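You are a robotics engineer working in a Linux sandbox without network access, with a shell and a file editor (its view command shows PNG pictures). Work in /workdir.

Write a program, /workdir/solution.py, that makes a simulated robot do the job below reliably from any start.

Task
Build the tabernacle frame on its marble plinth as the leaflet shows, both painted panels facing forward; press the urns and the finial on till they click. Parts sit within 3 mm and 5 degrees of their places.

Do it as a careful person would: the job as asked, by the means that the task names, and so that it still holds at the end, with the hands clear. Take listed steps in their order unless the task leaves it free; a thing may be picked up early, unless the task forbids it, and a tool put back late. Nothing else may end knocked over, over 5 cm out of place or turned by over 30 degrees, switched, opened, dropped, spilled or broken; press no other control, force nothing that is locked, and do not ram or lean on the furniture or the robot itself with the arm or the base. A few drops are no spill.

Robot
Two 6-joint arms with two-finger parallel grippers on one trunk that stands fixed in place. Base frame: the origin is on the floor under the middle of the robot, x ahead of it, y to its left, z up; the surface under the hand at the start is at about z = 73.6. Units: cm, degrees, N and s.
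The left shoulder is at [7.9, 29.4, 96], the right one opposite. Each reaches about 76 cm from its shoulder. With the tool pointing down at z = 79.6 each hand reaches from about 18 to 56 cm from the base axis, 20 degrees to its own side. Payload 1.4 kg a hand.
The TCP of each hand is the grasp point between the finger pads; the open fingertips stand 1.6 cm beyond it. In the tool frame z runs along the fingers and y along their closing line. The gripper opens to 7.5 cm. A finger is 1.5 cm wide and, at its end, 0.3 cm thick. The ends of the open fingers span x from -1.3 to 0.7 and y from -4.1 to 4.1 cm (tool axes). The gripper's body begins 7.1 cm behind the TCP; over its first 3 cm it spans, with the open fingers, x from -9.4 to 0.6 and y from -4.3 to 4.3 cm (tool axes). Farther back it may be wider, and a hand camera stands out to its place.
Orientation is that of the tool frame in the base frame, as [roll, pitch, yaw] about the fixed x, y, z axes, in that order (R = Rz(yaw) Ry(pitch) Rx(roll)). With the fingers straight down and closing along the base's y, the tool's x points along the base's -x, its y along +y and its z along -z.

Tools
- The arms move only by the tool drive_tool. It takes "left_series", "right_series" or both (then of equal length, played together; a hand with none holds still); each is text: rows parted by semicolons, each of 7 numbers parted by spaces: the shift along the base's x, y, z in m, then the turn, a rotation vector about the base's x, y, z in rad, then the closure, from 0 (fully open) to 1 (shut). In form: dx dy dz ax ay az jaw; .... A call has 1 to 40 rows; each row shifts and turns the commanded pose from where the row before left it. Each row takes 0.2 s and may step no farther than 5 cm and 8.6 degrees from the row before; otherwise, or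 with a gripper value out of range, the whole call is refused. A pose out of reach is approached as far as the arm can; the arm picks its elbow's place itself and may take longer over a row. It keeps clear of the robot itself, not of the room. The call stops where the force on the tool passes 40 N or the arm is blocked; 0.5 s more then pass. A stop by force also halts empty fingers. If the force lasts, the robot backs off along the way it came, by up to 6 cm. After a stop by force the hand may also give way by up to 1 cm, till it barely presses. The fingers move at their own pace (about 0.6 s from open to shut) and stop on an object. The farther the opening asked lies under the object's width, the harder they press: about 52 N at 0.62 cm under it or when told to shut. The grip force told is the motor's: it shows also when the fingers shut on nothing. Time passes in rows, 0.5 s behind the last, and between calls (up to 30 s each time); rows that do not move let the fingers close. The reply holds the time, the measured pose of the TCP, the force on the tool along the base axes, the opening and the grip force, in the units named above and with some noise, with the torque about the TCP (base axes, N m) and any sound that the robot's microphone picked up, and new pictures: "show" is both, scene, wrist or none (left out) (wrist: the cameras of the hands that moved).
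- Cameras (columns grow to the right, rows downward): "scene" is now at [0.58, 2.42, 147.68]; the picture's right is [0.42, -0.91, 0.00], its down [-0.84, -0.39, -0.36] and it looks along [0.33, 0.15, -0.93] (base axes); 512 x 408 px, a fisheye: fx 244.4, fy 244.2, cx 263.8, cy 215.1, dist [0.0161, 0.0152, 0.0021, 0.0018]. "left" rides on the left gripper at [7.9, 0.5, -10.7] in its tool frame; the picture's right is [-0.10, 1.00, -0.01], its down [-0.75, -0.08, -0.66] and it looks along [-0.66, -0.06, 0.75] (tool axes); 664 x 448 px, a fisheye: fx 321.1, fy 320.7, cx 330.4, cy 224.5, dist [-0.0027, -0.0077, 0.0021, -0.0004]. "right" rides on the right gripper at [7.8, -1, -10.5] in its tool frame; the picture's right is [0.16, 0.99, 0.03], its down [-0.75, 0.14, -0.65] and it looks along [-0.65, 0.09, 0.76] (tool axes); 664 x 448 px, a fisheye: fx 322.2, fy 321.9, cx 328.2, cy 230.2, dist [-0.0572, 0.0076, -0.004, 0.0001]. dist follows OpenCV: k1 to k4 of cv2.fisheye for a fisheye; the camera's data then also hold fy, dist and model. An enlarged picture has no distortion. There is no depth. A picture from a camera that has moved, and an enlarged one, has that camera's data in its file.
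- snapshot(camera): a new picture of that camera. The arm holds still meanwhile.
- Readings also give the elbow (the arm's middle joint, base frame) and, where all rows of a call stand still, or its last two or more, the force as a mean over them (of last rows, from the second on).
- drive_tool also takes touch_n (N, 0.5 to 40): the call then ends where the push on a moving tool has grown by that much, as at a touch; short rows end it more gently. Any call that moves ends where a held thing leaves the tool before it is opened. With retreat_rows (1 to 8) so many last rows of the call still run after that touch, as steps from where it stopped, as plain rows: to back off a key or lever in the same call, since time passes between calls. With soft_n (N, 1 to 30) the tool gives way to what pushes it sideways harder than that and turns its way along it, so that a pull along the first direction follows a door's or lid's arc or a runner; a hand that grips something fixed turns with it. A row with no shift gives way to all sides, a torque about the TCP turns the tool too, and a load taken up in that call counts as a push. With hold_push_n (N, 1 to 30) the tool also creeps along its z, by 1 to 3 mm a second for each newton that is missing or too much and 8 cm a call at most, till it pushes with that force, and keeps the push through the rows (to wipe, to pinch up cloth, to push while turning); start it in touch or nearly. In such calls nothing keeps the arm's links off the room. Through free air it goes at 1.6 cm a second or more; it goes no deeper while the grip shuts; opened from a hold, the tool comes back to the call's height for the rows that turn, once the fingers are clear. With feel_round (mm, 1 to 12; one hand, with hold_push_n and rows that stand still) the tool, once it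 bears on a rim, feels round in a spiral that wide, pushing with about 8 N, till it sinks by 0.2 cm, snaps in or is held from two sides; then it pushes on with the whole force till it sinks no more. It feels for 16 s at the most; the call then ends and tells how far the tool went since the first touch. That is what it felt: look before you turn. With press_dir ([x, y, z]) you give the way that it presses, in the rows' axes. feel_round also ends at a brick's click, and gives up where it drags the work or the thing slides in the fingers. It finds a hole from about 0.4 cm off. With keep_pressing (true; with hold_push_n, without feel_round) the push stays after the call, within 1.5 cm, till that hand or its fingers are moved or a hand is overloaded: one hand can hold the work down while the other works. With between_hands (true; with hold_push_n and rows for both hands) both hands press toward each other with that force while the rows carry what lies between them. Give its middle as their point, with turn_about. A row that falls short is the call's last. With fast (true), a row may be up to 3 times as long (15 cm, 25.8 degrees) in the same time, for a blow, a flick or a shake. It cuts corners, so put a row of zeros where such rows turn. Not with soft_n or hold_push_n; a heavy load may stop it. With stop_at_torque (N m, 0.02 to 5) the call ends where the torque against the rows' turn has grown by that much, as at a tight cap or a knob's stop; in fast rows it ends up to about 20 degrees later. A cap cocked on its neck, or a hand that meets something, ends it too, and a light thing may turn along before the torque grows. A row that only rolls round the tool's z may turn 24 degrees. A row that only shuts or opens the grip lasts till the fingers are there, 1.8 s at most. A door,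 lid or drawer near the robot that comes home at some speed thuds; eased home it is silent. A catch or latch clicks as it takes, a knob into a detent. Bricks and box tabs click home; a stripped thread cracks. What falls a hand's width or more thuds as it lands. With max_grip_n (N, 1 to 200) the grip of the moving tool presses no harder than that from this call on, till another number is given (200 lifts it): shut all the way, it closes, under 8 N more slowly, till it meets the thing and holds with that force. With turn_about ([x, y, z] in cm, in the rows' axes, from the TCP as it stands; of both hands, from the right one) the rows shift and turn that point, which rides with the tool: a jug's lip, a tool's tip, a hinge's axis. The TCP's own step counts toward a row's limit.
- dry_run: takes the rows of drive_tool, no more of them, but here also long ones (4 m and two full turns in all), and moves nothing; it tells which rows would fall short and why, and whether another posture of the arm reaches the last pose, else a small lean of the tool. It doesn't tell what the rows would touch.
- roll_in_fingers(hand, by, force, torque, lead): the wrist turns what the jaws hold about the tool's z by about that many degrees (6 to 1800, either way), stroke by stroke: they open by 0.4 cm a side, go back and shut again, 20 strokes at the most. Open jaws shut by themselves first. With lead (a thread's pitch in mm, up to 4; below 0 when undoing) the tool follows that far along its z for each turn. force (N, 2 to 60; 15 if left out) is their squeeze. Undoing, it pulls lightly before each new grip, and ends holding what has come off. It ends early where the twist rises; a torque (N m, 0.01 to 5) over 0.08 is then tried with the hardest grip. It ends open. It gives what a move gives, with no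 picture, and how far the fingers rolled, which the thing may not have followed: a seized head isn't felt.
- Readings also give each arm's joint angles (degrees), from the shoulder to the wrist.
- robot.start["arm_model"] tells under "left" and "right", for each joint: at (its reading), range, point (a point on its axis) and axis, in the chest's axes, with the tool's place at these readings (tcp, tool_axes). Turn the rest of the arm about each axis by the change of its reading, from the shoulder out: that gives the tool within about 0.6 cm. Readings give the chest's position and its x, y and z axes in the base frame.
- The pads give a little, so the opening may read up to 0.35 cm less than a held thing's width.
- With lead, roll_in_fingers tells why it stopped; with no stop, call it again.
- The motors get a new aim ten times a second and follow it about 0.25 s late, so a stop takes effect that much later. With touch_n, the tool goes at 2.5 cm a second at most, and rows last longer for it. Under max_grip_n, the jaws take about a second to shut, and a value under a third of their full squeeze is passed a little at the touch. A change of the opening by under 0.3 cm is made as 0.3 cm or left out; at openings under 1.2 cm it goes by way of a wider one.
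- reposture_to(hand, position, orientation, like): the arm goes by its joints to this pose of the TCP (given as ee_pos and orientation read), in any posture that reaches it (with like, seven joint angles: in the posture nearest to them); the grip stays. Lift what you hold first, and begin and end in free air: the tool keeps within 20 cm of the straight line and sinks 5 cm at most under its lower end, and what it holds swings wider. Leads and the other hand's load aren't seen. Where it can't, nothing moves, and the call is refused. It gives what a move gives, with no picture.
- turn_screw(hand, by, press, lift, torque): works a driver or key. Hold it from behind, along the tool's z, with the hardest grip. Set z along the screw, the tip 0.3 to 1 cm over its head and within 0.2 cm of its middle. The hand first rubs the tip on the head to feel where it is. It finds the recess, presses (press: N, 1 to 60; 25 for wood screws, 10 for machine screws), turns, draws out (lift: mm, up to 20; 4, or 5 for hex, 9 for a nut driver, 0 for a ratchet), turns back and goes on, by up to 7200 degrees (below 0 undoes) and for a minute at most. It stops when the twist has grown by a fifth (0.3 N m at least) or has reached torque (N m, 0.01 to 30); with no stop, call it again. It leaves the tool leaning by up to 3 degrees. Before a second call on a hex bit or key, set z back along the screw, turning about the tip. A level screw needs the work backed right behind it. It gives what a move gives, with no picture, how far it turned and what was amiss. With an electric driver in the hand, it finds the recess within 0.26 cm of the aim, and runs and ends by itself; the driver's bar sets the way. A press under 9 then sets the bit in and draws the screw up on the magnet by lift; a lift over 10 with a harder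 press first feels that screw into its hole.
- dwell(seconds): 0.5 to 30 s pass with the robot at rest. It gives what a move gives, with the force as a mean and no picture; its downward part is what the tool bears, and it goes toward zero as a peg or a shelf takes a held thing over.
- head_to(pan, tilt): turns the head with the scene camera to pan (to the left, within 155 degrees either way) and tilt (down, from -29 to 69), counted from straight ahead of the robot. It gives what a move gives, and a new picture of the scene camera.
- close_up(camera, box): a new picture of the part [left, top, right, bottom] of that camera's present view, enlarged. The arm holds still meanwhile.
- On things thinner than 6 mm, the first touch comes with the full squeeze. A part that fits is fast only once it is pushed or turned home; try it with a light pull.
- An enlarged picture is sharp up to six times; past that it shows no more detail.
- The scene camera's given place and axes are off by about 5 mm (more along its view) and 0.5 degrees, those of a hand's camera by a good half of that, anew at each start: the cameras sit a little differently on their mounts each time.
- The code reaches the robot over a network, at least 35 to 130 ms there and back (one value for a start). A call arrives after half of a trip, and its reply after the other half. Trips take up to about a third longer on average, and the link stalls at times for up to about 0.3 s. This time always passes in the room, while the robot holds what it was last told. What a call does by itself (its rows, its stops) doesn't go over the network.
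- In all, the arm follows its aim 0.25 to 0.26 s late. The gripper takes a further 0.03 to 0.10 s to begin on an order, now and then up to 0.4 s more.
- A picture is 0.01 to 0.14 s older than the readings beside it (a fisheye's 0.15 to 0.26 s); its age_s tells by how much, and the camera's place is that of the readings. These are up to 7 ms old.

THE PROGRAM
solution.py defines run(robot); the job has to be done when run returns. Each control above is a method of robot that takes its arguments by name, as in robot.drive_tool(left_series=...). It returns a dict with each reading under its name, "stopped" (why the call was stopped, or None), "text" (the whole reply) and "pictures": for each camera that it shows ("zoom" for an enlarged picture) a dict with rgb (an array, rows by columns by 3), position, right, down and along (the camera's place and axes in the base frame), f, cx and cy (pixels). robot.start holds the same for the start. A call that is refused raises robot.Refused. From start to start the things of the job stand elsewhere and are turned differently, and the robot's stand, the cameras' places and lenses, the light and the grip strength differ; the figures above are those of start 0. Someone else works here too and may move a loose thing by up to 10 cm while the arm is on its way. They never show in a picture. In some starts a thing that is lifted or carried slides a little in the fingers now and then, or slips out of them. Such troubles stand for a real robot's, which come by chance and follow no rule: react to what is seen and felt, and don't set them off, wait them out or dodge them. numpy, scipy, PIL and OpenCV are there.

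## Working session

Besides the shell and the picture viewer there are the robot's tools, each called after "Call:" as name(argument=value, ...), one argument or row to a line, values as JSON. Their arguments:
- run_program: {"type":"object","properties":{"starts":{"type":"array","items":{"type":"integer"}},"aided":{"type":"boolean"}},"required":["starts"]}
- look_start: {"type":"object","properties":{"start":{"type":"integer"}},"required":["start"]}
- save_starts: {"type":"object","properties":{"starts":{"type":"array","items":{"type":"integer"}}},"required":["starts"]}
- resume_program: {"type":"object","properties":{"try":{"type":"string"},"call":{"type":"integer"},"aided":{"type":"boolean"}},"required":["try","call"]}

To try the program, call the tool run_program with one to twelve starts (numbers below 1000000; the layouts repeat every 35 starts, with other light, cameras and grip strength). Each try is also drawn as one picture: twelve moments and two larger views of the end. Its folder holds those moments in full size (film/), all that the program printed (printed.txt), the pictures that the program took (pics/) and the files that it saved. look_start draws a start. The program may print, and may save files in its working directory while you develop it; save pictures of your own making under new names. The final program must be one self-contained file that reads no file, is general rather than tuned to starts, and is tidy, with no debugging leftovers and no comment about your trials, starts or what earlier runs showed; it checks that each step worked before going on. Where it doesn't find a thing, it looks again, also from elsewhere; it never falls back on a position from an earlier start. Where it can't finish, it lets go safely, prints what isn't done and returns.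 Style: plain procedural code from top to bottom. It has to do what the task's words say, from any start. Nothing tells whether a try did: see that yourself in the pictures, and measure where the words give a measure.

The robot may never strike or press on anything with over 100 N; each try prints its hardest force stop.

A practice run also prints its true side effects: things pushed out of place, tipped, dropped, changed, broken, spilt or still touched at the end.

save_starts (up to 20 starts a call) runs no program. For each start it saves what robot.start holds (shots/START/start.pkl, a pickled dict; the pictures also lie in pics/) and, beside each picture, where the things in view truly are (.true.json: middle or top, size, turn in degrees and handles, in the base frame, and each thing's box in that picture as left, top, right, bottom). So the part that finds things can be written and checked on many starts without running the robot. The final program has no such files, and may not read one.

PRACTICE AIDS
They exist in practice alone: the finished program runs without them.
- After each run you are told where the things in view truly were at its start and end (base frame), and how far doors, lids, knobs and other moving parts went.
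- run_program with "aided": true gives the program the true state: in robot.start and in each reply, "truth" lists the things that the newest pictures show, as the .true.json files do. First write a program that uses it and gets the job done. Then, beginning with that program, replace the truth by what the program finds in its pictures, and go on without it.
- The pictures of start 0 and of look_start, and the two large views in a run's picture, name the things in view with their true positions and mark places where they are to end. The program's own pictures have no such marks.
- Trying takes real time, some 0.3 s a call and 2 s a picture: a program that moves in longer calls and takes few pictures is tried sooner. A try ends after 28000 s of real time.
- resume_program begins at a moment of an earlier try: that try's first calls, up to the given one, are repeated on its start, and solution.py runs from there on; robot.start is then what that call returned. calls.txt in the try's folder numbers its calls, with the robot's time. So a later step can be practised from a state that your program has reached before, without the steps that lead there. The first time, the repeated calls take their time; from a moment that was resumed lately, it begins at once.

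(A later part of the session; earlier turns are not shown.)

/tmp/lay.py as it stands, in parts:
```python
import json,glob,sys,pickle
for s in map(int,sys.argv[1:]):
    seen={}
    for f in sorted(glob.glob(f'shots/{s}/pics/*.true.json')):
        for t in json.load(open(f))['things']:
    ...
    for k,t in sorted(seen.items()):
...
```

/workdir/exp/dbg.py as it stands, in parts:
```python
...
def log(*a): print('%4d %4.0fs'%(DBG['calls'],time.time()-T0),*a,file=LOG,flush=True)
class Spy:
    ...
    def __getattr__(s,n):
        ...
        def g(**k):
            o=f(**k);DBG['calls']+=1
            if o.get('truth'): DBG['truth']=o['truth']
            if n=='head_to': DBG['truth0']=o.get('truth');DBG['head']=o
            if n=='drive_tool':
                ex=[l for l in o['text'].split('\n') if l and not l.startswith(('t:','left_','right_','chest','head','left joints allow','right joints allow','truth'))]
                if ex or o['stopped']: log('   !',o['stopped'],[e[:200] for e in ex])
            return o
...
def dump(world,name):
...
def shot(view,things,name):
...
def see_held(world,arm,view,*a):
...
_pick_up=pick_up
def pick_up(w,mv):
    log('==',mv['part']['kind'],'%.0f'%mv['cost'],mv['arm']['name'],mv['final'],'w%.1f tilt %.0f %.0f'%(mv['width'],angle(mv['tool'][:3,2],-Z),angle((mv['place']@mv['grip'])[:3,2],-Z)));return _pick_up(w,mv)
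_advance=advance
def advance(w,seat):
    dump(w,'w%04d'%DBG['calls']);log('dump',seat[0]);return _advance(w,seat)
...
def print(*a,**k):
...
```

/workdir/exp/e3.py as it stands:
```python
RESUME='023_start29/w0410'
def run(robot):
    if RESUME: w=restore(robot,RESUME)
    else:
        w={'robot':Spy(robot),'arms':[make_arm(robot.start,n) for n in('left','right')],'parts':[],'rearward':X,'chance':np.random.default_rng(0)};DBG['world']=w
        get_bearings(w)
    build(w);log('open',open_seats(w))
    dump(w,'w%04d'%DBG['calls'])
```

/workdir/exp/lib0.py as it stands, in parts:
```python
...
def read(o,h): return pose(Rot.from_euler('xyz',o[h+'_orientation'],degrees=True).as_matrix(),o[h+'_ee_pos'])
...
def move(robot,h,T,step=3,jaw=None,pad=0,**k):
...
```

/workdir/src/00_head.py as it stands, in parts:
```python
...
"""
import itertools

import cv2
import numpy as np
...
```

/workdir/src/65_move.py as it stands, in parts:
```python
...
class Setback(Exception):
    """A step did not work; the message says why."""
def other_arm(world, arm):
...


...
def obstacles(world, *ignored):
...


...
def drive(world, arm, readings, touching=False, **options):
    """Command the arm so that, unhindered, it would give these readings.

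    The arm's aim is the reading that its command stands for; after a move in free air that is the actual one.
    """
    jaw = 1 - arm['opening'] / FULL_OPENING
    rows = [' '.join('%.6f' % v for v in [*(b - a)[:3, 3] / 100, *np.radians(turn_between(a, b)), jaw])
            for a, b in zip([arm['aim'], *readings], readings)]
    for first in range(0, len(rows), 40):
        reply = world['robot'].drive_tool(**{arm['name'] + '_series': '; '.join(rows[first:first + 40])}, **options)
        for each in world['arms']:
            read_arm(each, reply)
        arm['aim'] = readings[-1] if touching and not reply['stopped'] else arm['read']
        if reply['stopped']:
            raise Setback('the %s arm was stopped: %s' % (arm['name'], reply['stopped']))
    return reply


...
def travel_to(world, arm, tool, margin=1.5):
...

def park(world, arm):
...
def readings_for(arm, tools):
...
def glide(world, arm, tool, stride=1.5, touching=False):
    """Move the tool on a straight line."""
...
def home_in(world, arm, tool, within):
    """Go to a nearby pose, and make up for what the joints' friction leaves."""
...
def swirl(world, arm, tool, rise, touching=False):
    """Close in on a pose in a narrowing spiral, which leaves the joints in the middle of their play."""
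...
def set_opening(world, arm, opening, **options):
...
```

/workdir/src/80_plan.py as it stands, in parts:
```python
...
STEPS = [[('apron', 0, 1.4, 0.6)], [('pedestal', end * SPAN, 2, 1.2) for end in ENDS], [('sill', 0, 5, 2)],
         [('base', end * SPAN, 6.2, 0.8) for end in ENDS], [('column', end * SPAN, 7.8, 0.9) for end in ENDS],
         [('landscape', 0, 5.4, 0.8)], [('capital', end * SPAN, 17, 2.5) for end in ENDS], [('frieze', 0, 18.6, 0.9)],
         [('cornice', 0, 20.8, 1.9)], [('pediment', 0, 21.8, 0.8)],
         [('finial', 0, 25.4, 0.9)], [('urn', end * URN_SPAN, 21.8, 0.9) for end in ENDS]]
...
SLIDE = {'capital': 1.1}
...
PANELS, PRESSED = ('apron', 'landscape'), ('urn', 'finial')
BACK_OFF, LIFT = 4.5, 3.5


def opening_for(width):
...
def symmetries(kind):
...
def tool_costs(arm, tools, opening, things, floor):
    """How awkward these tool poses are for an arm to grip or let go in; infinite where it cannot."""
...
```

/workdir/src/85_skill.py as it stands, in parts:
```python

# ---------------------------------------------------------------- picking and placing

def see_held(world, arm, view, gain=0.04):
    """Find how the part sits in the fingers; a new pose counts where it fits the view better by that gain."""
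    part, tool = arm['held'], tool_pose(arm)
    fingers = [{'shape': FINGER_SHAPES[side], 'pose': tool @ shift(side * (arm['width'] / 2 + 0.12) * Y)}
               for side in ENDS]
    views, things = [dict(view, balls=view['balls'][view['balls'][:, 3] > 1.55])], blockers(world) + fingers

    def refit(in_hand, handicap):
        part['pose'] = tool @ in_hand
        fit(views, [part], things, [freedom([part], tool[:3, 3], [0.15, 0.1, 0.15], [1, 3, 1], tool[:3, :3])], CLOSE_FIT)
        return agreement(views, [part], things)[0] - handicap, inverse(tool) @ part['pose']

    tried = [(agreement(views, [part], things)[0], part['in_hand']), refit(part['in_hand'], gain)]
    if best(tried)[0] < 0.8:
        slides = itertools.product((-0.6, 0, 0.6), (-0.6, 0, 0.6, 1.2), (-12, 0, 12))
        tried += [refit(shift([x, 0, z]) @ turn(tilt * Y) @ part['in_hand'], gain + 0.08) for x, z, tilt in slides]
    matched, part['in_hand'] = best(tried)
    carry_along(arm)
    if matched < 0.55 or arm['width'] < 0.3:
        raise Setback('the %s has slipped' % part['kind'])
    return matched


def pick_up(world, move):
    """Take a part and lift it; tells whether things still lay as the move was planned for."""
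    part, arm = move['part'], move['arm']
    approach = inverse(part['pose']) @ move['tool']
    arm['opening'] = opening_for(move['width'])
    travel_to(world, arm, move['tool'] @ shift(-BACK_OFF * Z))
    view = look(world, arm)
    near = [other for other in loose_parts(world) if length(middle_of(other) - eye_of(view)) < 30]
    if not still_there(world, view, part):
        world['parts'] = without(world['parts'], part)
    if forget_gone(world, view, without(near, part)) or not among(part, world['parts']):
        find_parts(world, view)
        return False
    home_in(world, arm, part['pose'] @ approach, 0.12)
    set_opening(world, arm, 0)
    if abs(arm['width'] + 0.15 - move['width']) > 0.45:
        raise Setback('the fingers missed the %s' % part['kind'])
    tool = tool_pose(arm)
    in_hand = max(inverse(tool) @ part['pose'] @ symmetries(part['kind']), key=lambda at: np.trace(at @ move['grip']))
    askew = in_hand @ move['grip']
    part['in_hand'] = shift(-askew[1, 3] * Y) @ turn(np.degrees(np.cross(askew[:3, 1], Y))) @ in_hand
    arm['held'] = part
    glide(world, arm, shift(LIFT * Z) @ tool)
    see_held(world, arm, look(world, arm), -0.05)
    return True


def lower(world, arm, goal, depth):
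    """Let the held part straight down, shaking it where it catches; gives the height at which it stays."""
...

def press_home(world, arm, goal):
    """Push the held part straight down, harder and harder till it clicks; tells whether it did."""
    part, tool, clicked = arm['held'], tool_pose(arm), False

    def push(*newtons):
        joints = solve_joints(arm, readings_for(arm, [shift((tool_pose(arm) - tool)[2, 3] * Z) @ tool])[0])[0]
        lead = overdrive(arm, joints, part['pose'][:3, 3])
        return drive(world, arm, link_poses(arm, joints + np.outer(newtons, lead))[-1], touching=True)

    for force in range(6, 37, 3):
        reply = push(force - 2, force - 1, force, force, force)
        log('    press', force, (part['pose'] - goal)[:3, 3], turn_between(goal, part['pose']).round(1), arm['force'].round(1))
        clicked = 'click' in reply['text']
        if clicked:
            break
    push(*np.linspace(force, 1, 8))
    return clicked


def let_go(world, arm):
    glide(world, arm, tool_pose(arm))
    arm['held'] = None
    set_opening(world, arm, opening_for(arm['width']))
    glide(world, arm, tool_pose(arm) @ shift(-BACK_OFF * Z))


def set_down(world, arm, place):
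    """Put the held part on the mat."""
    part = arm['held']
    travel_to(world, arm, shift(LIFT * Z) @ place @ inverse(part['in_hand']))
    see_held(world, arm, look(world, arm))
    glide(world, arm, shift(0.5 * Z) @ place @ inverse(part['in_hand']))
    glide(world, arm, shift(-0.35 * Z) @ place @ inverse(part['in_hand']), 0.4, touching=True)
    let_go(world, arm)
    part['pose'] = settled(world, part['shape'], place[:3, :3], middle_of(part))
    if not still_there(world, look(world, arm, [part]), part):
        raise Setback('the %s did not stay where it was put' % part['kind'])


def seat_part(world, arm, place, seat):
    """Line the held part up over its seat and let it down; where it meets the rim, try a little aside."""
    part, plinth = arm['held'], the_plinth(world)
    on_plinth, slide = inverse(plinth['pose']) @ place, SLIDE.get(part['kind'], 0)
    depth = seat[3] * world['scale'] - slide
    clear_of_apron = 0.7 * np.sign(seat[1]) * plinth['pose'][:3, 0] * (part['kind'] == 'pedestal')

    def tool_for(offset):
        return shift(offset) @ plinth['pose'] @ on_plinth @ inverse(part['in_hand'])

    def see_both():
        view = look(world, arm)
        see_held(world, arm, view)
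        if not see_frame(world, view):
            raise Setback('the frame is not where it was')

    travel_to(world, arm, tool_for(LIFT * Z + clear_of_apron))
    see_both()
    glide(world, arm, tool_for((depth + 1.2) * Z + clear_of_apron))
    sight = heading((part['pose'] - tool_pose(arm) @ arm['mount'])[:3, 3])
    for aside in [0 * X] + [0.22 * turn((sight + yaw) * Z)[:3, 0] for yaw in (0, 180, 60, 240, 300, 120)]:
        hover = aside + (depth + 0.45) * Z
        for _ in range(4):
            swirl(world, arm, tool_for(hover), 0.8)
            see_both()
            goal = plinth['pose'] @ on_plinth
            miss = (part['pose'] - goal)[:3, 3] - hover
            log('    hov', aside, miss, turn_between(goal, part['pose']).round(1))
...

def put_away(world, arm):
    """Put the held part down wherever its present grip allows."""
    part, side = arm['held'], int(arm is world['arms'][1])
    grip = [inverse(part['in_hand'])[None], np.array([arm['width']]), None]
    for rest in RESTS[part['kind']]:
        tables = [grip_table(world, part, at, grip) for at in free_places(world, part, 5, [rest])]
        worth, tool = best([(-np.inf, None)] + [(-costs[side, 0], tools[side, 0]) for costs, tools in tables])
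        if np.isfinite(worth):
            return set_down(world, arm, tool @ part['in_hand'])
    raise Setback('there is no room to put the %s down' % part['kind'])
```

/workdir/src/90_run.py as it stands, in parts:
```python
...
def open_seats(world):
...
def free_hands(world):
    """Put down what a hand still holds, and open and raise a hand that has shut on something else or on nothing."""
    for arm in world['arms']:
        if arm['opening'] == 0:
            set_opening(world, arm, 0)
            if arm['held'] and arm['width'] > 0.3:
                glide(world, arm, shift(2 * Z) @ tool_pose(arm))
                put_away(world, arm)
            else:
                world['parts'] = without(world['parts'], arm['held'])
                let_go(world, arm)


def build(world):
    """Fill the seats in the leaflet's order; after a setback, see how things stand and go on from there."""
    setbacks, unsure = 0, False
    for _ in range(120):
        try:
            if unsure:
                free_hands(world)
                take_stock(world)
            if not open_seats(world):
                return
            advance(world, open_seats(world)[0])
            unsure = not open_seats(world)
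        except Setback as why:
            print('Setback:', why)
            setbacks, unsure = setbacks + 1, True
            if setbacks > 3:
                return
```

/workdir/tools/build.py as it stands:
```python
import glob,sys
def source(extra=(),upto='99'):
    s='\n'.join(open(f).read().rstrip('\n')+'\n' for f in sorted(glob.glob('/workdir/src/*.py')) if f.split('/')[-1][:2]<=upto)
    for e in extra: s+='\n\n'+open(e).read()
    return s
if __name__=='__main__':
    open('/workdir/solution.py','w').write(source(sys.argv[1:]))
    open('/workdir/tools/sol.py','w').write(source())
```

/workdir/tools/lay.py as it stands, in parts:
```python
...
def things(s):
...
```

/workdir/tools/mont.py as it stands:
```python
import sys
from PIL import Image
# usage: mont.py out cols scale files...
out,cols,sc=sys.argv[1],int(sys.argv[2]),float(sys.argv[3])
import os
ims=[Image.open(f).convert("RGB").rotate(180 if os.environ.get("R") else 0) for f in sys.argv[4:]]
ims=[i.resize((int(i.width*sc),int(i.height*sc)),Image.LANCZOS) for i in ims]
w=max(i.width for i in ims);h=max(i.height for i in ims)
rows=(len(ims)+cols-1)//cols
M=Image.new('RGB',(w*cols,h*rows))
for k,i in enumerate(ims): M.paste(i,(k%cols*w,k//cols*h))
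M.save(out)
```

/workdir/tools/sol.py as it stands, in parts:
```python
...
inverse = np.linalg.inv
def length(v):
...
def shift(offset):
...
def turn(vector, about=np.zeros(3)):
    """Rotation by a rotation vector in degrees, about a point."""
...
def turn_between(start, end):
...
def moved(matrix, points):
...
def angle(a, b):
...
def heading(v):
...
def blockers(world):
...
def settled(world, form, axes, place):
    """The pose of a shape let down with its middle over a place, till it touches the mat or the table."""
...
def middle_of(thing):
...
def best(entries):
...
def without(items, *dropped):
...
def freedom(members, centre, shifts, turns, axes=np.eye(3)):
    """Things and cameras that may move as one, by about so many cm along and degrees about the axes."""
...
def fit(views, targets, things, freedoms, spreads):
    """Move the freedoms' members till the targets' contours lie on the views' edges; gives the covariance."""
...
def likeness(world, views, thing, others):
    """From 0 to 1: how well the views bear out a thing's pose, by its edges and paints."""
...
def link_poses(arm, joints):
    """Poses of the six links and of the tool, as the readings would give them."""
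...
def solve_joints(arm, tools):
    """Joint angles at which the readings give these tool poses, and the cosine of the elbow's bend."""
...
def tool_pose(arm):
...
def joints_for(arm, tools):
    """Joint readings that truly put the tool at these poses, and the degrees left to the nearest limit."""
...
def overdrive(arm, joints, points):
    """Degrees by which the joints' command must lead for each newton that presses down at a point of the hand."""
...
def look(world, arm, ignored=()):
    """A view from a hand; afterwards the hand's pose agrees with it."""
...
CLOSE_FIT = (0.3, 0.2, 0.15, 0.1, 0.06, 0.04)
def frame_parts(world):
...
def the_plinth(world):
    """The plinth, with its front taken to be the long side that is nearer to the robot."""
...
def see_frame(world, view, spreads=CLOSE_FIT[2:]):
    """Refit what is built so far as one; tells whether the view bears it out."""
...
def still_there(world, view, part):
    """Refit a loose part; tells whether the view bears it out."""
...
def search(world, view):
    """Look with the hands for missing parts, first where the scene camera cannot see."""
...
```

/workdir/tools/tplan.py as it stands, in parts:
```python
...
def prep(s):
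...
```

```bash
cd /workdir
python - <<'EOF'
p='src/65_move.py';s=open(p).read()
s=s.replace('''        if reply['stopped']:
            raise Setback('the %s arm was stopped: %s' % (arm['name'], reply['stopped']))
    return reply
''','''        if arm['held'] and re.search('heard:.*(snap|click)', reply['text']):
            arm['held']['clicked'] = True
        if reply['stopped']:
            raise Setback('the %s arm was %s' % (arm['name'], reply['stopped']))
''')
open(p,'w').write(s)
p='src/00_head.py';s=open(p).read();s=s.replace("import itertools\n","import itertools\nimport re\n");open(p,'w').write(s)

p='src/80_plan.py';s=open(p).read()
s+='''

def plan_press(world, part):
    """The arm and the tool pose in which the joints bend least under a push on a seated part."""
    tools, widths, costs = world['grips'][part['kind']]
    tools = np.vstack(part['pose'] @ symmetries(part['kind'])[:, None] @ tools[(widths == widths[0]) & (costs < 1)])
    options = []
    for arm in world['arms']:
        joints = joints_for(arm, tools)[0]
        lead = HARDEST_PUSH * overdrive(arm, joints, part['pose'][:3, 3])
        beyond = np.maximum(joints + lead - arm['limits'][:, 1] + 2, 0).max(1)
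        costs = tool_costs(arm, tools, opening_for(widths[0]), obstacles(world, part), 0)
        costs += np.abs(lead[:, 3:]).max(1) / 2 + beyond + world['chance'].uniform(0, 1, len(tools))
        options.append((-costs.min(), arm, tools[costs.argmin()], widths[0]))
    if np.isinf(best(options)[0]):
        raise Setback('no hand can press the %s' % part['kind'])
    return best(options)[1:]
'''
s=s.replace("BACK_OFF, LIFT = 4.5, 3.5","BACK_OFF, LIFT = 4.5, 3.5\nHARDEST_PUSH = 30")
open(p,'w').write(s)

p='src/85_skill.py';s=open(p).read()
s=s.replace('''    if matched < 0.55 or arm['width'] < 0.3:
        raise Setback('the %s has slipped' % part['kind'])
    return matched
''','''    if arm['width'] < SHUT:
        raise Setback('the %s has slipped out' % part['kind'])
    return matched
''').replace('''    """Find how the part sits in the fingers; a new pose counts where it fits the view better by that gain."""''','''    """Find how the part sits in the fingers, and how well that fits; a new pose must fit better by the gain."""''')
s=s.replace("picking and placing\n\n","picking and placing\n\nSHUT = 0.3\n\n\n")
a=s.index('def press_home(');b=s.index('def let_go(')
s=s[:a]+s[b:]
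a=s.index('def set_down(');b=s.index('def put_away(')
s=s[:a]+'''def set_down(world, arm, place):
    """Put the held part on the mat."""
    part = arm['held']
    travel_to(world, arm, shift(LIFT * Z) @ place @ inverse(part['in_hand']))
    doubt = 0.6 if see_held(world, arm, look(world, arm)) > 0.55 else 3
    tool = place @ inverse(part['in_hand'])
    glide(world, arm, shift(doubt * Z) @ tool)
    for height in np.arange(doubt - 0.9, -1.5, -0.4):
        glide(world, arm, shift(height * Z) @ tool, 0.4, touching=True)
        if (tool_pose(arm) - tool)[2, 3] > height + 0.25:
            break
    let_go(world, arm)
    part['pose'] = settled(world, part['shape'], place[:3, :3], middle_of(part))
    if not still_there(world, look(world, arm, [part]), part):
        raise Setback('the %s did not stay where it was put' % part['kind'])


def insert(world, arm, on_plinth, depth, lead_in):
    """Line the held part up over its seat and let it down; where it meets the rim, try a little aside."""
    part, plinth = arm['held'], the_plinth(world)

    def tool_for(offset):
        return shift(offset) @ plinth['pose'] @ on_plinth @ inverse(part['in_hand'])

    def see_both():
        view = look(world, arm)
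        if see_held(world, arm, view) < 0.55:
            raise Setback('the %s has turned in the fingers' % part['kind'])
        if not see_frame(world, view):
            raise Setback('the frame is not where it was')

    travel_to(world, arm, tool_for(LIFT * Z + lead_in))
    see_both()
    glide(world, arm, tool_for((depth + 1.2) * Z + lead_in))
    sight = heading((part['pose'] - tool_pose(arm) @ arm['mount'])[:3, 3])
    for aside in [0 * X] + [0.22 * turn((sight + yaw) * Z)[:3, 0] for yaw in (0, 180, 60, 240, 300, 120)]:
        hover = aside + (depth + 0.45) * Z
        for _ in range(4):
            swirl(world, arm, tool_for(hover), 0.8)
            see_both()
            goal = plinth['pose'] @ on_plinth
            miss = (part['pose'] - goal)[:3, 3] - hover
            log('    hov', aside, miss, turn_between(goal, part['pose']).round(1))
            if length(miss[:2]) + abs(turn_between(goal, part['pose'])[2]) * part['shape']['size'][0] / 200 < 0.1:
                break
        if lower(world, arm, goal, depth) < (0.4 if part['kind'] in PRESSED else 0.25) or part.get('clicked'):
            return
        glide(world, arm, tool_for(hover), 0.5, touching=True)
    raise Setback('the %s does not go onto its seat' % part['kind'])


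def check_seat(world, view, part, home, seat):
    """See whether a part that was let go sits on its seat, is perched on it, or is gone."""
    others, tried = without(blockers(world), part), []
    rise, lean = seat[3] * world['scale'], np.degrees(min(seat[3] / part['shape']['size'][0], 0.25))
    for height, tilt in ((0, 0), (rise, 0), (rise / 2, lean), (rise / 2, -lean)):
        part['pose'] = shift(height * Z) @ home @ turn(tilt * Y)
        free = freedom([part], part['pose'][:3, 3], *((0.3, 6) if height else (0.1, 1)))
        fit([view], [part], blockers(world), [free], CLOSE_FIT[0 if height else 2:])
        tried.append((likeness(world, [view], part, others) - 0.15 * (height > 0), part['pose']))
    score, part['pose'] = best(tried)
    log('   seen', np.array([t[0] for t in tried]), middle_of(part) - middle_of(dict(part, pose=home)), turn_between(home, part['pose']))
    shot(view, world['parts'], 'after')
    if score < 0.35:
        world['parts'] = without(world['parts'], part)
        raise Setback('the %s has fallen off' % part['kind'])
    if length(middle_of(part) - moved(home, part['shape']['middle'])) > 0.35 or angle(part['pose'][:3, 2], Z) > 5:
        raise Setback('the %s does not sit right' % part['kind'])
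    part['pose'], part['seat'] = home, seat


def seat_part(world, arm, place, seat):
    part, plinth = arm['held'], the_plinth(world)
    on_plinth, slide = inverse(plinth['pose']) @ place, SLIDE.get(part['kind'], 0)
    clear_of_apron = 0.7 * np.sign(seat[1]) * plinth['pose'][:3, 0] * (part['kind'] == 'pedestal')
    try:
        insert(world, arm, on_plinth, seat[3] * world['scale'] - slide, clear_of_apron)
    except Setback as why:
        if arm['width'] > SHUT or length((part['pose'] - place)[:3, 3]) > LIFT + 1:
            raise
        print('Over its seat:', why)
    let_go(world, arm)
    check_seat(world, look(world, arm, [part]), part, shift(-slide * Z) @ plinth['pose'] @ on_plinth, seat)


def press_home(world, part):
    """Grip a seated part and push it straight down, harder and harder till it clicks."""
    arm, tool, width = plan_press(world, part)
    grip, arm['opening'] = inverse(part['pose']) @ tool, opening_for(width)
    park(world, other_arm(world, arm))
    travel_to(world, arm, tool @ shift(-BACK_OFF * Z))
    if not see_frame(world, look(world, arm)):
        raise Setback('the frame is not where it was')
    home = part['pose']
    home_in(world, arm, home @ grip, 0.1)
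    close_on(world, arm, part, grip, width)
    tool = tool_pose(arm)

    def push(newtons):
        joints = solve_joints(arm, readings_for(arm, [shift((tool_pose(arm) - tool)[2, 3] * Z) @ tool])[0])[0]
        lead = np.outer(newtons, overdrive(arm, joints, home[:3, 3]))
        drive(world, arm, link_poses(arm, joints + lead)[-1], touching=True)

    try:
        for force in range(6, HARDEST_PUSH + 1, 3):
            push([force - 2, force - 1, force, force, force])
            log('    press', force, (part['pose'] - home)[:3, 3], turn_between(tool, tool_pose(arm)).round(1), arm['force'].round(1))
            if part.get('clicked'):
                break
        push(np.linspace(force, 1, 8))
    finally:
        arm['held'], part['pose'] = None, home
    let_go(world, arm)
    if not part.get('clicked'):
        raise Setback('the %s did not click' % part['kind'])


'''+s[b:]
a=s.index("    set_opening(world, arm, 0)\n    if abs(");b=s.index("    see_held(world, arm, look(world, arm), -0.05)")
s=s[:a]+'''    close_on(world, arm, part, move['grip'], move['width'])
    glide(world, arm, shift(LIFT * Z) @ tool_pose(arm))
'''+s[b:]
s=s.replace('def pick_up(','''def close_on(world, arm, part, grip, width):
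    """Shut the fingers; the part centres and squares itself between the pads."""
    set_opening(world, arm, 0)
    if abs(arm['width'] + 0.15 - width) > 0.45:
        raise Setback('the fingers missed the %s' % part['kind'])
    in_hand = max(inverse(tool_pose(arm)) @ part['pose'] @ symmetries(part['kind']), key=lambda at: np.trace(at @ grip))
    askew = in_hand @ grip
    part['in_hand'] = shift(-askew[1, 3] * Y) @ turn(np.degrees(np.cross(askew[:3, 1], Y))) @ in_hand
    arm['held'] = part


def pick_up(''')
open(p,'w').write(s)

p='src/90_run.py';s=open(p).read()
s=s.replace('''            if not open_seats(world):
                return
            advance(world, open_seats(world)[0])
            unsure = not open_seats(world)
''','''            if unpressed(world):
                press_home(world, unpressed(world)[0])
            elif open_seats(world):
                advance(world, open_seats(world)[0])
            else:
                return
            unsure = not open_seats(world) and not unpressed(world)
''').replace('def advance(','''def unpressed(world):
    return [part for part in frame_parts(world) if part['kind'] in PRESSED and not part.get('clicked')]


def advance(''').replace("arm['width'] > 0.3","arm['width'] > SHUT").replace("setbacks > 3","setbacks > 5")
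open(p,'w').write(s)
p='exp/dbg.py';s=open(p).read()
s=s.replace("'truth'))]","'truth','stops so far'))]")
s+='''_press_home=press_home
def press_home(w,p):
    dump(w,'w%04d'%DBG['calls']);log('dump press',p['kind']);return _press_home(w,p)
'''
open(p,'w').write(s)
EOF
cd tools; python - <<'EOF'
from tplan import *
for s in range(35):
    w,pl=prep(s);w['chance']=np.random.default_rng(0);w['parts']=[pl];line='%2d'%s
    for kind,x,z,d in sum(STEPS,[]):
        p=dict(kind=kind,shape=w['shapes'][kind],pose=pl['pose']@shift(w['scale']*np.array([x,0,z])),seat=1);w['parts'].append(p)
        if kind in PRESSED:
            a,t,_=plan_press(w,p);q=joints_for(a,t)[0];l=30*overdrive(a,q,p['pose'][:3,3])
            line+=' | %s %2.0f q4 %2.0f+%2.0f l5 %2.0f'%(a['name'][0],angle(t[:3,2],-Z),q[3],l[3],l[4])
    print(line)
EOF
```

```text
 0 | l 20 q4 70+ 6 l5  2 | l 20 q4 62+ 7 l5 -1 | l 10 q4 70+-0 l5  1
 1 | l 20 q4 69+ 6 l5 -2 | l 10 q4 74+-0 l5 -2 | l 20 q4 69+ 5 l5  2
 2 | l 20 q4 64+ 7 l5  1 | l 20 q4 66+ 5 l5 -2 | l 10 q4 68+-0 l5  0
 3 | r 40 q4 58+16 l5 -8 | l 50 q4 55+14 l5 14 | r 20 q4 68+ 7 l5  1
 4 | l 20 q4 68+ 7 l5 -1 | l 20 q4 72+ 4 l5  3 | l 20 q4 68+ 6 l5  2
 5 | l 20 q4 65+ 7 l5  0 | l 10 q4 70+-0 l5 -1 | l 20 q4 64+ 7 l5  1
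 6 | l 20 q4 71+ 7 l5  0 | l 10 q4 73+-0 l5 -1 | l 30 q4 59+14 l5  2
 7 | r 40 q4 58+16 l5  8 | l 40 q4 64+10 l5 -10 | r 20 q4 70+ 6 l5  2
 8 | l 40 q4 65+13 l5 10 | l 20 q4 69+ 7 l5  1 | r 50 q4 55+14 l5 14
 9 | l 20 q4 72+ 6 l5  2 | l 30 q4 60+12 l5 -5 | l 20 q4 64+ 5 l5 -2
10 | l 20 q4 72+ 7 l5 -0 | l 30 q4 65+ 9 l5 -7 | l 30 q4 64+ 9 l5  6
11 | l 10 q4 75+-0 l5  0 | l 20 q4 63+ 7 l5 -1 | l 10 q4 68+-0 l5  1
12 | r 20 q4 71+ 6 l5  2 | r 30 q4 62+11 l5  5 | r 10 q4 73+-0 l5 -1
13 | l 20 q4 72+ 7 l5 -1 | l 30 q4 60+13 l5 -4 | l 10 q4 75+-0 l5  1
14 | l 20 q4 67+ 7 l5  1 | l 10 q4 72+-0 l5 -1 | l 20 q4 69+ 7 l5  1
15 | l 20 q4 65+ 7 l5 -0 | l 10 q4 68+-0 l5 -0 | l 20 q4 70+ 7 l5  0
16 | l 20 q4 73+ 7 l5 -1 | l 20 q4 72+ 4 l5  3 | r 20 q4 67+ 6 l5  1
17 | r 30 q4 64+14 l5 -1 | l 20 q4 67+ 7 l5  1 | r 30 q4 61+13 l5 -4
18 | l 20 q4 74+ 6 l5  2 | l 20 q4 66+ 5 l5  2 | l 30 q4 64+11 l5  6
19 | l 10 q4 75+-0 l5 -1 | l 10 q4 68+-0 l5 -2 | r 10 q4 69+-0 l5 -1
20 | l 20 q4 65+ 7 l5 -0 | l 10 q4 68+-0 l5  1 | l 30 q4 57+12 l5 -4
21 | l 20 q4 68+ 7 l5 -1 | l 20 q4 73+ 3 l5  3 | r 20 q4 63+ 6 l5  2
22 | l 20 q4 73+ 6 l5 -2 | l 20 q4 68+ 5 l5  2 | l 20 q4 67+ 7 l5  1
23 | l 50 q4 55+16 l5 13 | l 40 q4 68+10 l5 11 | r 50 q4 48+18 l5 12
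24 | l 20 q4 71+ 7 l5 -1 | l 20 q4 69+ 5 l5  2 | l 30 q4 63+10 l5  6
25 | l 30 q4 61+14 l5 -3 | l 30 q4 63+11 l5 -5 | r 30 q4 63+13 l5  4
26 | l 20 q4 70+ 7 l5 -1 | l 20 q4 74+ 3 l5  3 | l 20 q4 70+ 6 l5  1
27 | l 30 q4 64+11 l5 -5 | l 20 q4 66+ 5 l5  2 | l 30 q4 66+10 l5  6
28 | l 20 q4 64+ 7 l5 -0 | l 20 q4 74+ 3 l5 -3 | l 20 q4 67+ 5 l5  2
29 | l 10 q4 75+-0 l5  1 | l 10 q4 74+-0 l5  1 | l 10 q4 67+-0 l5  1
30 | l 30 q4 60+14 l5  2 | l 20 q4 70+ 6 l5  2 | r 30 q4 66+ 9 l5  6
31 | l 30 q4 64+14 l5 -3 | l 30 q4 68+ 9 l5  6 | r 30 q4 65+10 l5  6
32 | r 30 q4 63+13 l5 -4 | l 30 q4 62+11 l5  5 | r 30 q4 67+ 8 l5  7
33 | l 50 q4 60+14 l5 14 | l 30 q4 61+12 l5  4 | r 60 q4 44+16 l5 16
34 | l 10 q4 73+-0 l5 -0 | l 10 q4 69+-0 l5 -2 | l 10 q4 73+-0 l5 -0
```

```bash
cd /workdir && sed -i "s#^RESUME=.*#RESUME=None#" exp/e3.py; python tools/build.py exp/dbg.py exp/e3.py; cat > tools/sum.py <<'EOF'
import sys,re,glob
for d in sorted(sum([glob.glob('/workdir/runs/'+a+'*') for a in sys.argv[1:]],[])):
    out=d.split('/')[-1]+':';asides=[];last=''
    for l in open(d+'/log.txt'):
        last=l;t=l[11:].strip();n=l[:4].strip()
        if t.startswith('=='):
            f=t.split();out+=' %s%s/%s%s'%('' if f[4]=='True' else '+',f[1][:5],f[3][0],'p' if float(f[5][1:])<.81 and f[1]!='apron' else '');asides=[]
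        elif t.startswith('hov'):
            a=t.split(']')[0]
            if a not in asides:
                if asides: out+='*'
                asides.append(a)
        elif t.startswith('wig'): out+='~'
        elif t.startswith('>>'): out+='\n   [%s %s]'%(n,t[3:110])
        elif t.startswith('!'):
            m=re.search(r'heard: ([^\']*)',t);out+=' <%s %s>'%(n,m.group(1) if m else t[2:60]) if not t.startswith('! stopped') else ''
        elif t.startswith('press'): out=re.sub(r' P\d+( <[^>]*>)?$',r'\1',out)+' P'+t.split()[1]
        elif t.startswith('find'): out+=' {%s miss %s}'%(n,t.split('missing')[1].strip(" []").replace("'",''))
        elif t.startswith('held'):
            v=[float(x) for x in re.findall(r'-?\d+\.\d*',t)]
            if max(map(abs,v[1:4]))>.25 or v[0]<.7: out+='(%s m%.2f s%.1f)'%(n,v[0],max(map(abs,v[1:4])))
    print(out,'\n  END',last[:100].strip())
EOF
```

```text
(no output)
```

Call:
run_program(
  starts=[0,3,5],
  aided=true,
)

```text
start 0: the program ran to its end; ended at 811 s after 373 calls; force stops 0; side effects: tb capital2 is still touched; picture: runs/025_start0/film.png
truly, at the start (base frame, cm): marble plinth middle [37.2, 19.0, 76.1], turned 17.0 degrees; blue pedestal middle [36.3, -14.7, 77.0], turned -38.0 degrees; column base middle [51.8, 9.6, 75.8], turned -116.0 degrees; red column middle [45.8, -11.0, 80.3], turned -20.0 degrees; column capital middle [49.5, -16.8, 75.3], turned -115.0 degrees; blue pedestal middle [43.3, 0.5, 77.0], turned 35.0 degrees; column base middle [28.8, -33.0, 75.8], turned 147.0 degrees; red column middle [45.3, -21.8, 80.3], turned -34.0 degrees; column capital middle [61.7, -15.8, 75.3], turned 75.0 degrees; blue apron panel middle [55.4, 13.1, 76.3], turned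 85.0 degrees; gilt sill middle [35.6, 45.9, 75.1], turned -86.0 degrees; landscape panel middle [53.0, -19.7, 81.0], turned 85.0 degrees; blue frieze middle [42.5, 41.0, 76.6], turned 83.0 degrees; gilt cornice middle [52.0, 41.6, 75.4], turned 81.0 degrees; gilt pediment middle [62.9, 46.2, 76.8], turned 127.0 degrees; gilt urn middle [34.7, 5.4, 75.7], turned 156.0 degrees
truly, at the end (base frame, cm): marble plinth middle [37.2, 19.0, 76.1], turned 17.0 degrees; blue pedestal middle [30.1, 16.8, 79.0], turned 17.0 degrees; column base middle [44.4, 21.1, 81.9], turned -98.0 degrees; red column middle [44.5, 21.1, 88.1], turned 155.0 degrees; column capital middle [44.5, 21.1, 92.2], turned -72.0 degrees; column base middle [30.2, 16.7, 81.9], turned 111.0 degrees; red column middle [30.2, 16.8, 88.1], turned 49.0 degrees; column capital middle [30.1, 17.0, 95.8], turned 18.0 degrees; gilt sill middle [37.3, 18.9, 80.1], turned -163.0 degrees; landscape panel middle [37.3, 18.9, 86.4], turned -163.0 degrees; blue frieze middle [42.5, 41.0, 76.6], turned 83.0 degrees; gilt cornice middle [52.0, 41.6, 75.4], turned 81.0 degrees; gilt pediment middle [62.9, 46.2, 76.8], turned 127.0 degrees; gilt urn middle [34.8, 5.7, 75.7], turned 82.0 degrees; gilt urn middle [40.1, -20.0, 75.7], turned -126.0 degrees; red finial middle [43.9, -26.3, 75.5], turned 172.0 degrees

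start 3: the program crashed; ended at 814 s after 371 calls; force stops 2, the hardest at 40 N; side effects: tb picture is still touched; picture: runs/025_start3/film.png
truly, at the start (base frame, cm): marble plinth middle [48.9, -3.2, 76.4], turned 67.0 degrees; blue pedestal middle [34.5, -9.4, 77.3], turned 120.0 degrees; column base middle [60.6, -15.7, 76.1], turned -152.0 degrees; red column middle [53.9, -25.8, 80.5], turned 53.0 degrees; column capital middle [51.2, -19.7, 75.7], turned 94.0 degrees; blue pedestal middle [34.2, -21.1, 77.3], turned -168.0 degrees; column base middle [38.7, -21.7, 76.1], turned -82.0 degrees; red column middle [57.6, -30.9, 80.5], turned 50.0 degrees; column capital middle [36.6, -35.0, 75.7], turned 173.0 degrees; blue apron panel middle [61.4, 0.9, 76.6], turned 93.0 degrees; gilt sill middle [36.9, 34.2, 75.5], turned 98.0 degrees; landscape panel middle [63.0, -29.7, 81.2], turned 136.0 degrees; blue frieze middle [44.6, 28.3, 76.9], turned 105.0 degrees; gilt cornice middle [51.6, 28.4, 75.7], turned -72.0 degrees; gilt pediment middle [63.6, 27.4, 77.0], turned 67.0 degrees; gilt urn middle [36.1, -1.9, 76.0], turned -79.0 degrees
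truly, at the end (base frame, cm): marble plinth middle [46.2, -2.5, 76.4], turned 70.0 degrees; blue pedestal middle [48.7, 4.3, 79.2], turned -20.0 degrees; column base middle [48.7, 4.3, 82.0], turned -132.0 degrees; red column middle [48.8, 4.3, 88.0], turned 90.0 degrees; column capital middle [49.3, -18.9, 75.7], turned 97.0 degrees; blue pedestal middle [43.7, -9.2, 79.2], turned -110.0 degrees; column base middle [43.7, -9.2, 82.0], turned -130.0 degrees; red column middle [43.7, -9.1, 88.0], turned -2.0 degrees; column capital middle [35.6, -34.9, 75.7], turned 176.0 degrees; gilt sill middle [46.2, -2.5, 80.3], turned 69.0 degrees; landscape panel middle [46.1, -2.7, 87.6], turned -111.0 degrees; blue frieze middle [40.3, 28.8, 76.9], turned 109.0 degrees; gilt cornice middle [47.2, 29.2, 75.7], turned -69.0 degrees; gilt pediment middle [59.3, 28.9, 77.0], turned 70.0 degrees; gilt urn middle [33.3, -1.9, 76.0], turned -76.0 degrees; red finial middle [43.4, -44.3, 75.9], turned -76.0 degrees
Traceback (most recent call last):
  File "solution.py", line 2050, in run
    build(w);log('open',open_seats(w))
    ~~~~~^^^
  File "solution.py", line 1963, in build
    advance(world, open_seats(world)[0])
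    ~~~~~~~^^^^^^^^^^^^^^^^^^^^^^^^^^^^^
  File "solution.py", line 2030, in advance
    dump(w,'w%04d'%DBG['calls']);log('dump',seat[0]);return _advance(w,seat)
                                                            ~~~~~~~~^^^^^^^^
  File "solution.py", line 1934, in advance
    seat_part(world, move['arm'], move['place'], seat)
    ~~~~~~~~~^^^^^^^^^^^^^^^^^^^^^^^^^^^^^^^^^^^^^^^^^
  File "solution.py", line 1850, in seat_part
    insert(world, arm, on_plinth, seat[3] * world['scale'] - slide, clear_of_apron)
    ~~~~~~^^^^^^^^^^^^^^^^^^^^^^^^^^^^^^^^^^^^^^^^^^^^^^^^^^^^^^^^^^^^^^^^^^^^^^^^^
  File "solution.py", line 1812, in insert
    swirl(world, arm, tool_for(hover), 0.8)
    ~~~~~^^^^^^^^^^^^^^^^^^^^^^^^^^^^^^^^^^
  File "solution.py", line 1215, in swirl
    drive(world, arm, readings_for(arm, [shift(offset) @ tool for offset in [rise * Z, *offsets, 0 * Z]]), touching)
    ~~~~~^^^^^^^^^^^^^^^^^^^^^^^^^^^^^^^^^^^^^^^^^^^^^^^^^^^^^^^^^^^^^^^^^^^^^^^^^^^^^^^^^^^^^^^^^^^^^^^^^^^^^^^^^^^
  File "solution.py", line 1149, in drive
    reply = world['robot'].drive_tool(**{arm['name'] + '_series': '; '.join(rows[first:first + 40])}, **options)
  File "solution.py", line 1984, in g
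    o=f(**k);DBG['calls']+=1
Refused: row 1 steps farther than a row can; nothing moved

start 5: the program ran to its end; ended at 1160 s after 554 calls; force stops 0; side effects: none; picture: runs/025_start5/film.png
truly, at the start (base frame, cm): marble plinth middle [39.4, 21.7, 76.5], turned 148.0 degrees; blue pedestal middle [49.5, 1.2, 77.4], turned 88.0 degrees; column base middle [35.8, 12.0, 76.1], turned -40.0 degrees; red column middle [46.3, -9.2, 80.6], turned -36.0 degrees; column capital middle [38.7, -18.8, 75.7], turned 116.0 degrees; blue pedestal middle [28.0, -2.8, 77.4], turned -123.0 degrees; column base middle [27.3, -14.0, 76.1], turned -163.0 degrees; red column middle [46.1, -16.6, 80.6], turned 44.0 degrees; column capital middle [43.6, 5.1, 75.7], turned 130.0 degrees; blue apron panel middle [53.3, 16.0, 76.6], turned 91.0 degrees; gilt sill middle [26.8, 43.2, 75.5], turned 90.0 degrees; landscape panel middle [55.8, -15.0, 81.3], turned -17.0 degrees; blue frieze middle [37.8, 44.8, 76.9], turned 97.0 degrees; gilt cornice middle [45.1, 44.4, 75.8], turned 94.0 degrees; gilt pediment middle [56.2, 50.7, 77.1], turned 107.0 degrees; gilt urn middle [44.6, -21.6, 76.1], turned 16.0 degrees
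truly, at the end (base frame, cm): marble plinth middle [39.4, 21.7, 76.5], turned 148.0 degrees; column base middle [33.3, 25.7, 82.2], turned -14.0 degrees; red column middle [33.3, 25.7, 88.3], turned 149.0 degrees; column base middle [45.7, 17.8, 82.2], turned 59.0 degrees; red column middle [45.7, 17.8, 88.3], turned 88.0 degrees; gilt sill middle [39.5, 21.8, 80.4], turned -32.0 degrees; landscape panel middle [39.5, 21.8, 86.6], turned -32.0 degrees; blue frieze middle [39.5, 21.8, 95.1], turned -32.0 degrees; gilt cornice middle [39.4, 21.8, 96.1], turned -33.0 degrees; gilt pediment middle [39.5, 21.8, 98.4], turned 147.0 degrees; gilt urn middle [46.3, 17.4, 98.0], turned 11.0 degrees; gilt urn middle [32.6, 26.1, 98.0], turned -76.0 degrees; red finial middle [39.5, 21.8, 101.3], turned -137.0 degrees
```

```bash
cd /workdir; python tools/sum.py 025
```

```text
025_start0: {12 miss } apron/l~ pedes/l pedes/rp~ sill/l* base/l base/r colum/l colum/r*** +lands/r lands/l** capit/l capit/r(365 m0.96 s0.7)
   [368 Setback: the right arm cannot reach that far]
   [369 Setback: the right arm cannot reach that far]
   [370 Setback: the right arm cannot reach that far]
   [371 Setback: the right arm cannot reach that far]
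   [372 Setback: the right arm cannot reach that far]
   [373 Setback: the right arm cannot reach that far] 
  END 373  695s open [('capital', 7.5, 17, 2.5), ('frieze', 0, 18.6, 0.9), ('cornice', 0, 20.8, 1.9), ('p
025_start3: {12 miss } +apron/l
   [54 Setback: the left arm was stopped in row 5 (left hand): the force on the tool passed its limit at 40 N (the]
   [57 Setback: the left arm was stopped in row 11 (left hand): the force on the tool passed its limit at 40 N (th] {77 miss } apron/l*** pedes/l pedes/r~ sill/l***~~~ base/r~ base/r** colum/r {285 miss column}
   [285 Setback: a part is not where it was] {295 miss } colum/r(304 m0.74 s0.8)** colum/r {329 miss } colum/r lands/r(370 m0.79 s0.6) 
  END 370  707s     hov [0. 0. 0.] [-0.96 -2.53  0.73] [-11.4   4.6   0.2]
025_start5: {12 miss } apron/l pedes/l pedes/l sill/l*** base/l base/l colum/l** colum/r** lands/l capit/l capit/l friez/l corni/l pedim/lp(372 m0.99 s0.3) finia/r~ <419 snap> P15 urn/l
   [431 Setback: no clear way for the left arm] {452 miss } urn/l <484 snap> P9 +urn/r urn/l <540 snap> P15 {554 miss } 
  END 554 1138s open []
```

```bash
cd /workdir
awk '$1>=38 && $1<=78' runs/025_start3/log.txt | cut -c1-260; cd runs/025_start3; ls pics/*.png | sed -n 28,36p | tr '\n' ' '; ls o00*.jpg | tr '\n' ' '
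```

```text
  39   92s   look right [ 56.  16. 141. -40.  91.  96.] m0.86 d0.14 a0.17
  40   95s dump apron
  42   99s   look right [ 40.  36. 115. -33. 124.  50.] m0.91 d0.05 a0.13
  43  102s == apron 25 left False w0.8 tilt 41 40
  45  105s   look left [ 20.  62.  53.  33.  60. -52.] m0.87 d0.21 a0.35
  53  114s   look left [ 23.  75.  36.  39.  60. -54.] m0.87 d0.20 a0.33
  53  114s   held apron m1.02 [-0.03  0.15 -0.03] [1.5  1.38 1.48] w 0.78
  54  118s    ! stopped in row 5 (left hand): the force on the tool passed its limit at 40 N (the readings are from after the stop); the commanded pose is now the measured one ['stopped in row 5 (left hand): the force on the tool passed its limit at 40 N (the 
  54  118s >> Setback: the left arm was stopped in row 5 (left hand): the force on the tool passed its limit at 40 N (the readings are from after the stop); the commanded pose is now the measured one
  57  134s    ! stopped in row 11 (left hand): the force on the tool passed its limit at 40 N (the readings are from after the stop); the commanded pose is now the measured one ['stopped in row 11 (left hand): the force on the tool passed its limit at 40 N (th
  57  134s >> Setback: the left arm was stopped in row 11 (left hand): the force on the tool passed its limit at 40 N (the readings are from after the stop); the commanded pose is now the measured one
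  61  150s   look left [ 21.  35. 103.  -0.  88.  -0.] m0.35 d0.00 a0.00
  61  150s   held apron m0.95 [ 0.03 -0.16 -0.03] [-1.05 -1.16 -1.66] w 0.68
  67  157s   look left [ 19.  32. 114.  -6.  83.  -6.] m0.27 d0.00 a0.00
  77  176s   find 9 [('urn', 0.85, 86), ('pedestal', 0.84, 1), ('pedestal', 0.79, 1), ('frieze', 0.89, 0), ('base', 0.72, 0), ('base', 0.64, 0)] missing []
  77  176s dump apron
  77  176s == apron 10 left True w0.8 tilt 0 0
pics/070_left.png pics/080_left.png pics/087_left.png pics/089_zoom.png pics/090_zoom.png pics/091_zoom.png pics/092_zoom.png pics/093_zoom.png pics/094_zoom.png o0012_find.jpg o0053_apron.jpg o0061_apron.jpg o0077_find.jpg o0087_apron.jpg o0089_apron.jpg o0092_apron.jpg o0094_apron.jpg o0096_apron.jpg o0098_apron.jpg 
```

View /workdir/runs/025_start5/film.png

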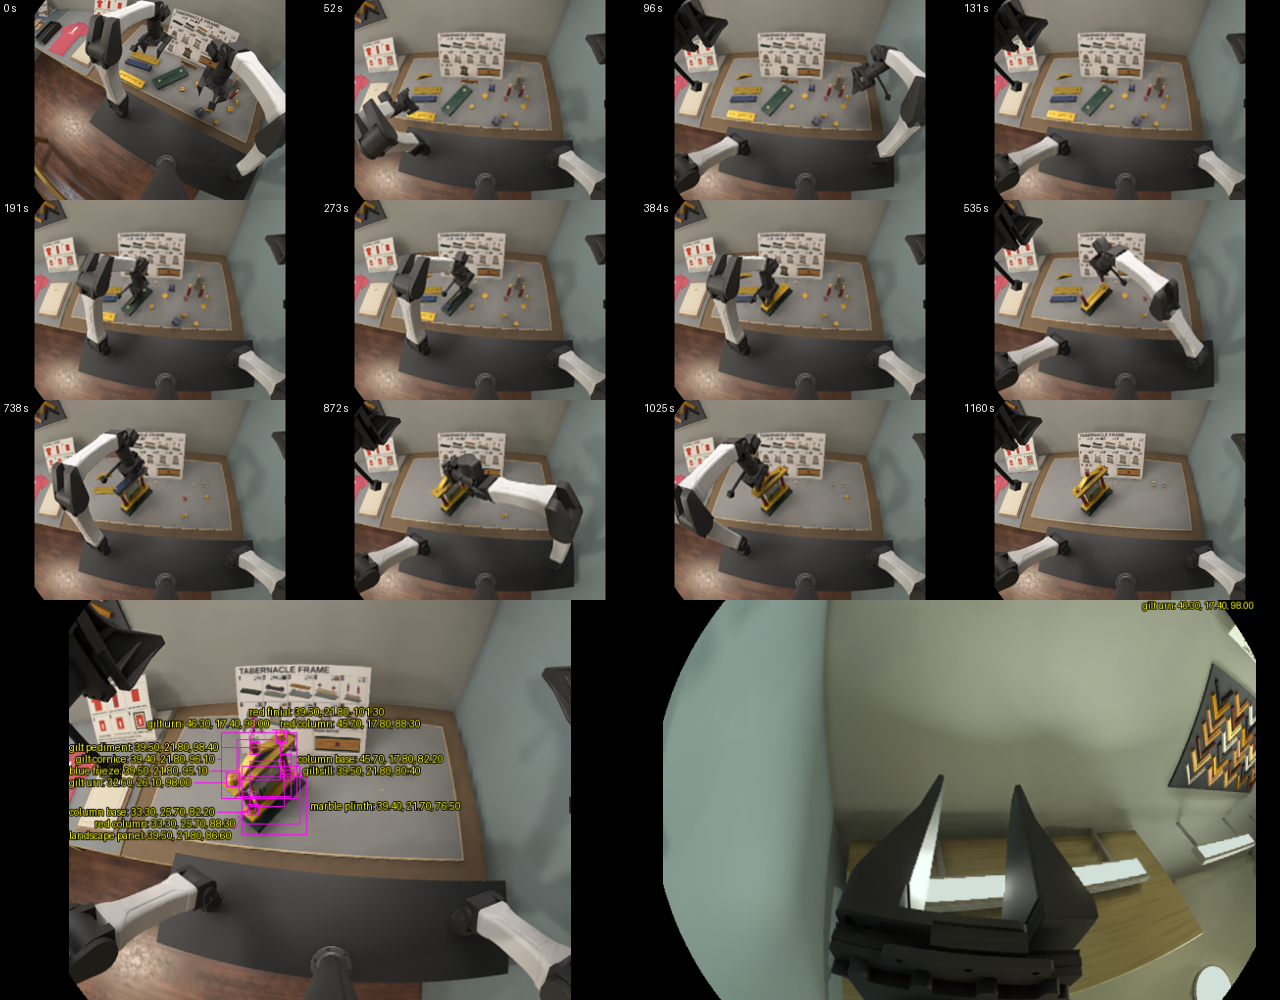

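```bash
cd /workdir/tools && python - <<'EOF'
import lay
for s in range(40):
    T=lay.things(s);T=list(T.values()) if isinstance(T,dict) else T
    g=lambda n:next((t for t in T if n in t['name']),None)
    print(s,[round(v) for v in g('plinth')['centre'][:2]],*[('%4d'%g(n)['yaw'] if g(n) else '   -') for n in('plinth','apron','landscape','sill','frieze','cornice','pediment','board')],end=' | ' if s%2==0 else '\n')
EOF
```

```text
0 [37, 19]   17   85   85  -86   83   81  127    - | 1 [38, 20]  -75   99  -20   86  105   97   69    -
2 [37, 8] -148   91 -135   93  -51  -90  -61    - | 3 [49, -3]   67   93  136   98  105  -72   67    -
4 [40, 11]   76   90  135 -101 -102   85  -62    - | 5 [39, 22]  148   91  -17   90   97   94  107    -
6 [45, 10]  132   91   27   95   90   89  -93    - | 7 [50, 0] -106   88 -138   80   72  -77  167    -
8 [48, 6]  -79   95  151   95   90   95  146    - | 9 [44, 8] -168   93  -37  102  -85   81 -139    -
10 [47, 20] -103   87  152   91  -73  108   23    - | 11 [38, 30] -167   96   96  -99  -80   95 -107    -
12 [43, -8] -103   83    4  -97   68   78 -121    - | 13 [43, 9]    2   94    1  -88   89  -89   49    -
14 [42, 20]  -50   92  147   90   88   86  120    - | 15 [43, 15]  -31   90  156  108  100  -73 -151    -
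16 [39, 4]   83  124  145   93  105  102  -91    - | 17 [46, -1]  -64   72   47  -91  -46  -85  -85    -
18 [40, 6]  -84   85 -146   97  -90   82  -73    - | 19 [29, 4]  -87   87  154   98   87   80  -97    -
20 [45, 15]   -2   87 -144 -104   81  -89   -6    - | 21 [39, 4] -107   93 -180   89  174   93 -117    -
22 [39, 11]  -84   98   57  -37  -85   97   98    - | 23 [54, 8]  -89   95  -49   80 -106   85  153    -
24 [46, 15]   91   96    7   95  100   99  -69    - | 25 [49, 8] -113   83  -24  -94   84   71  -68    -
26 [46, 19]  -83   85   85  -96   82   87 -110    - | 27 [47, 14]  -71   93  -86   91   92  -95   92    -
28 [44, 17] -108   90 -146   84   98  -90  -96    - | 29 [38, 16] -162   89  -22 -103  102   95   81    -
30 [44, 1]   96   82  127  -80  100   94   73    - | 31 [47, 4] -103   87   87  -81   91   74   20    -
32 [47, -5]  -87   74  156  -99 -117 -148  -90    - | 33 [53, 8]  -93   89 -172   67   79  -87  107    -
34 [37, 16]  110  103  -21  103   91  -71   61    - | 35 [37, 19]   17   85   85  -86   83   81  127    -
36 [38, 20]  -75   99  -20   86  105   97   69    - | 37 [37, 8] -148   91 -135   93  -51  -90  -61    -
38 [49, -3]   67   93  136   98  105  -72   67    - | 39 [40, 11]   76   90  135 -101 -102   85  -62    -
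```

```bash
cd /workdir/runs/025_start3; R=1 python ../../tools/mont.py ../../v/b.png 1 1 $(ls pics/*left.png | awk -F/ '$2<"070"' | tail -1); python ../../tools/mont.py ../../v/a.png 2 1 ../../v/b.png o0053* ; sed -n 52,58p calls.txt | cut -c1-200
```

```text
52 160.0 s drive_tool
53 160.1 s snapshot
54 162.0 s drive_tool
55 163.2 s drive_tool
56 165.1 s drive_tool
57 168.0 s drive_tool
58 169.3 s drive_tool
```

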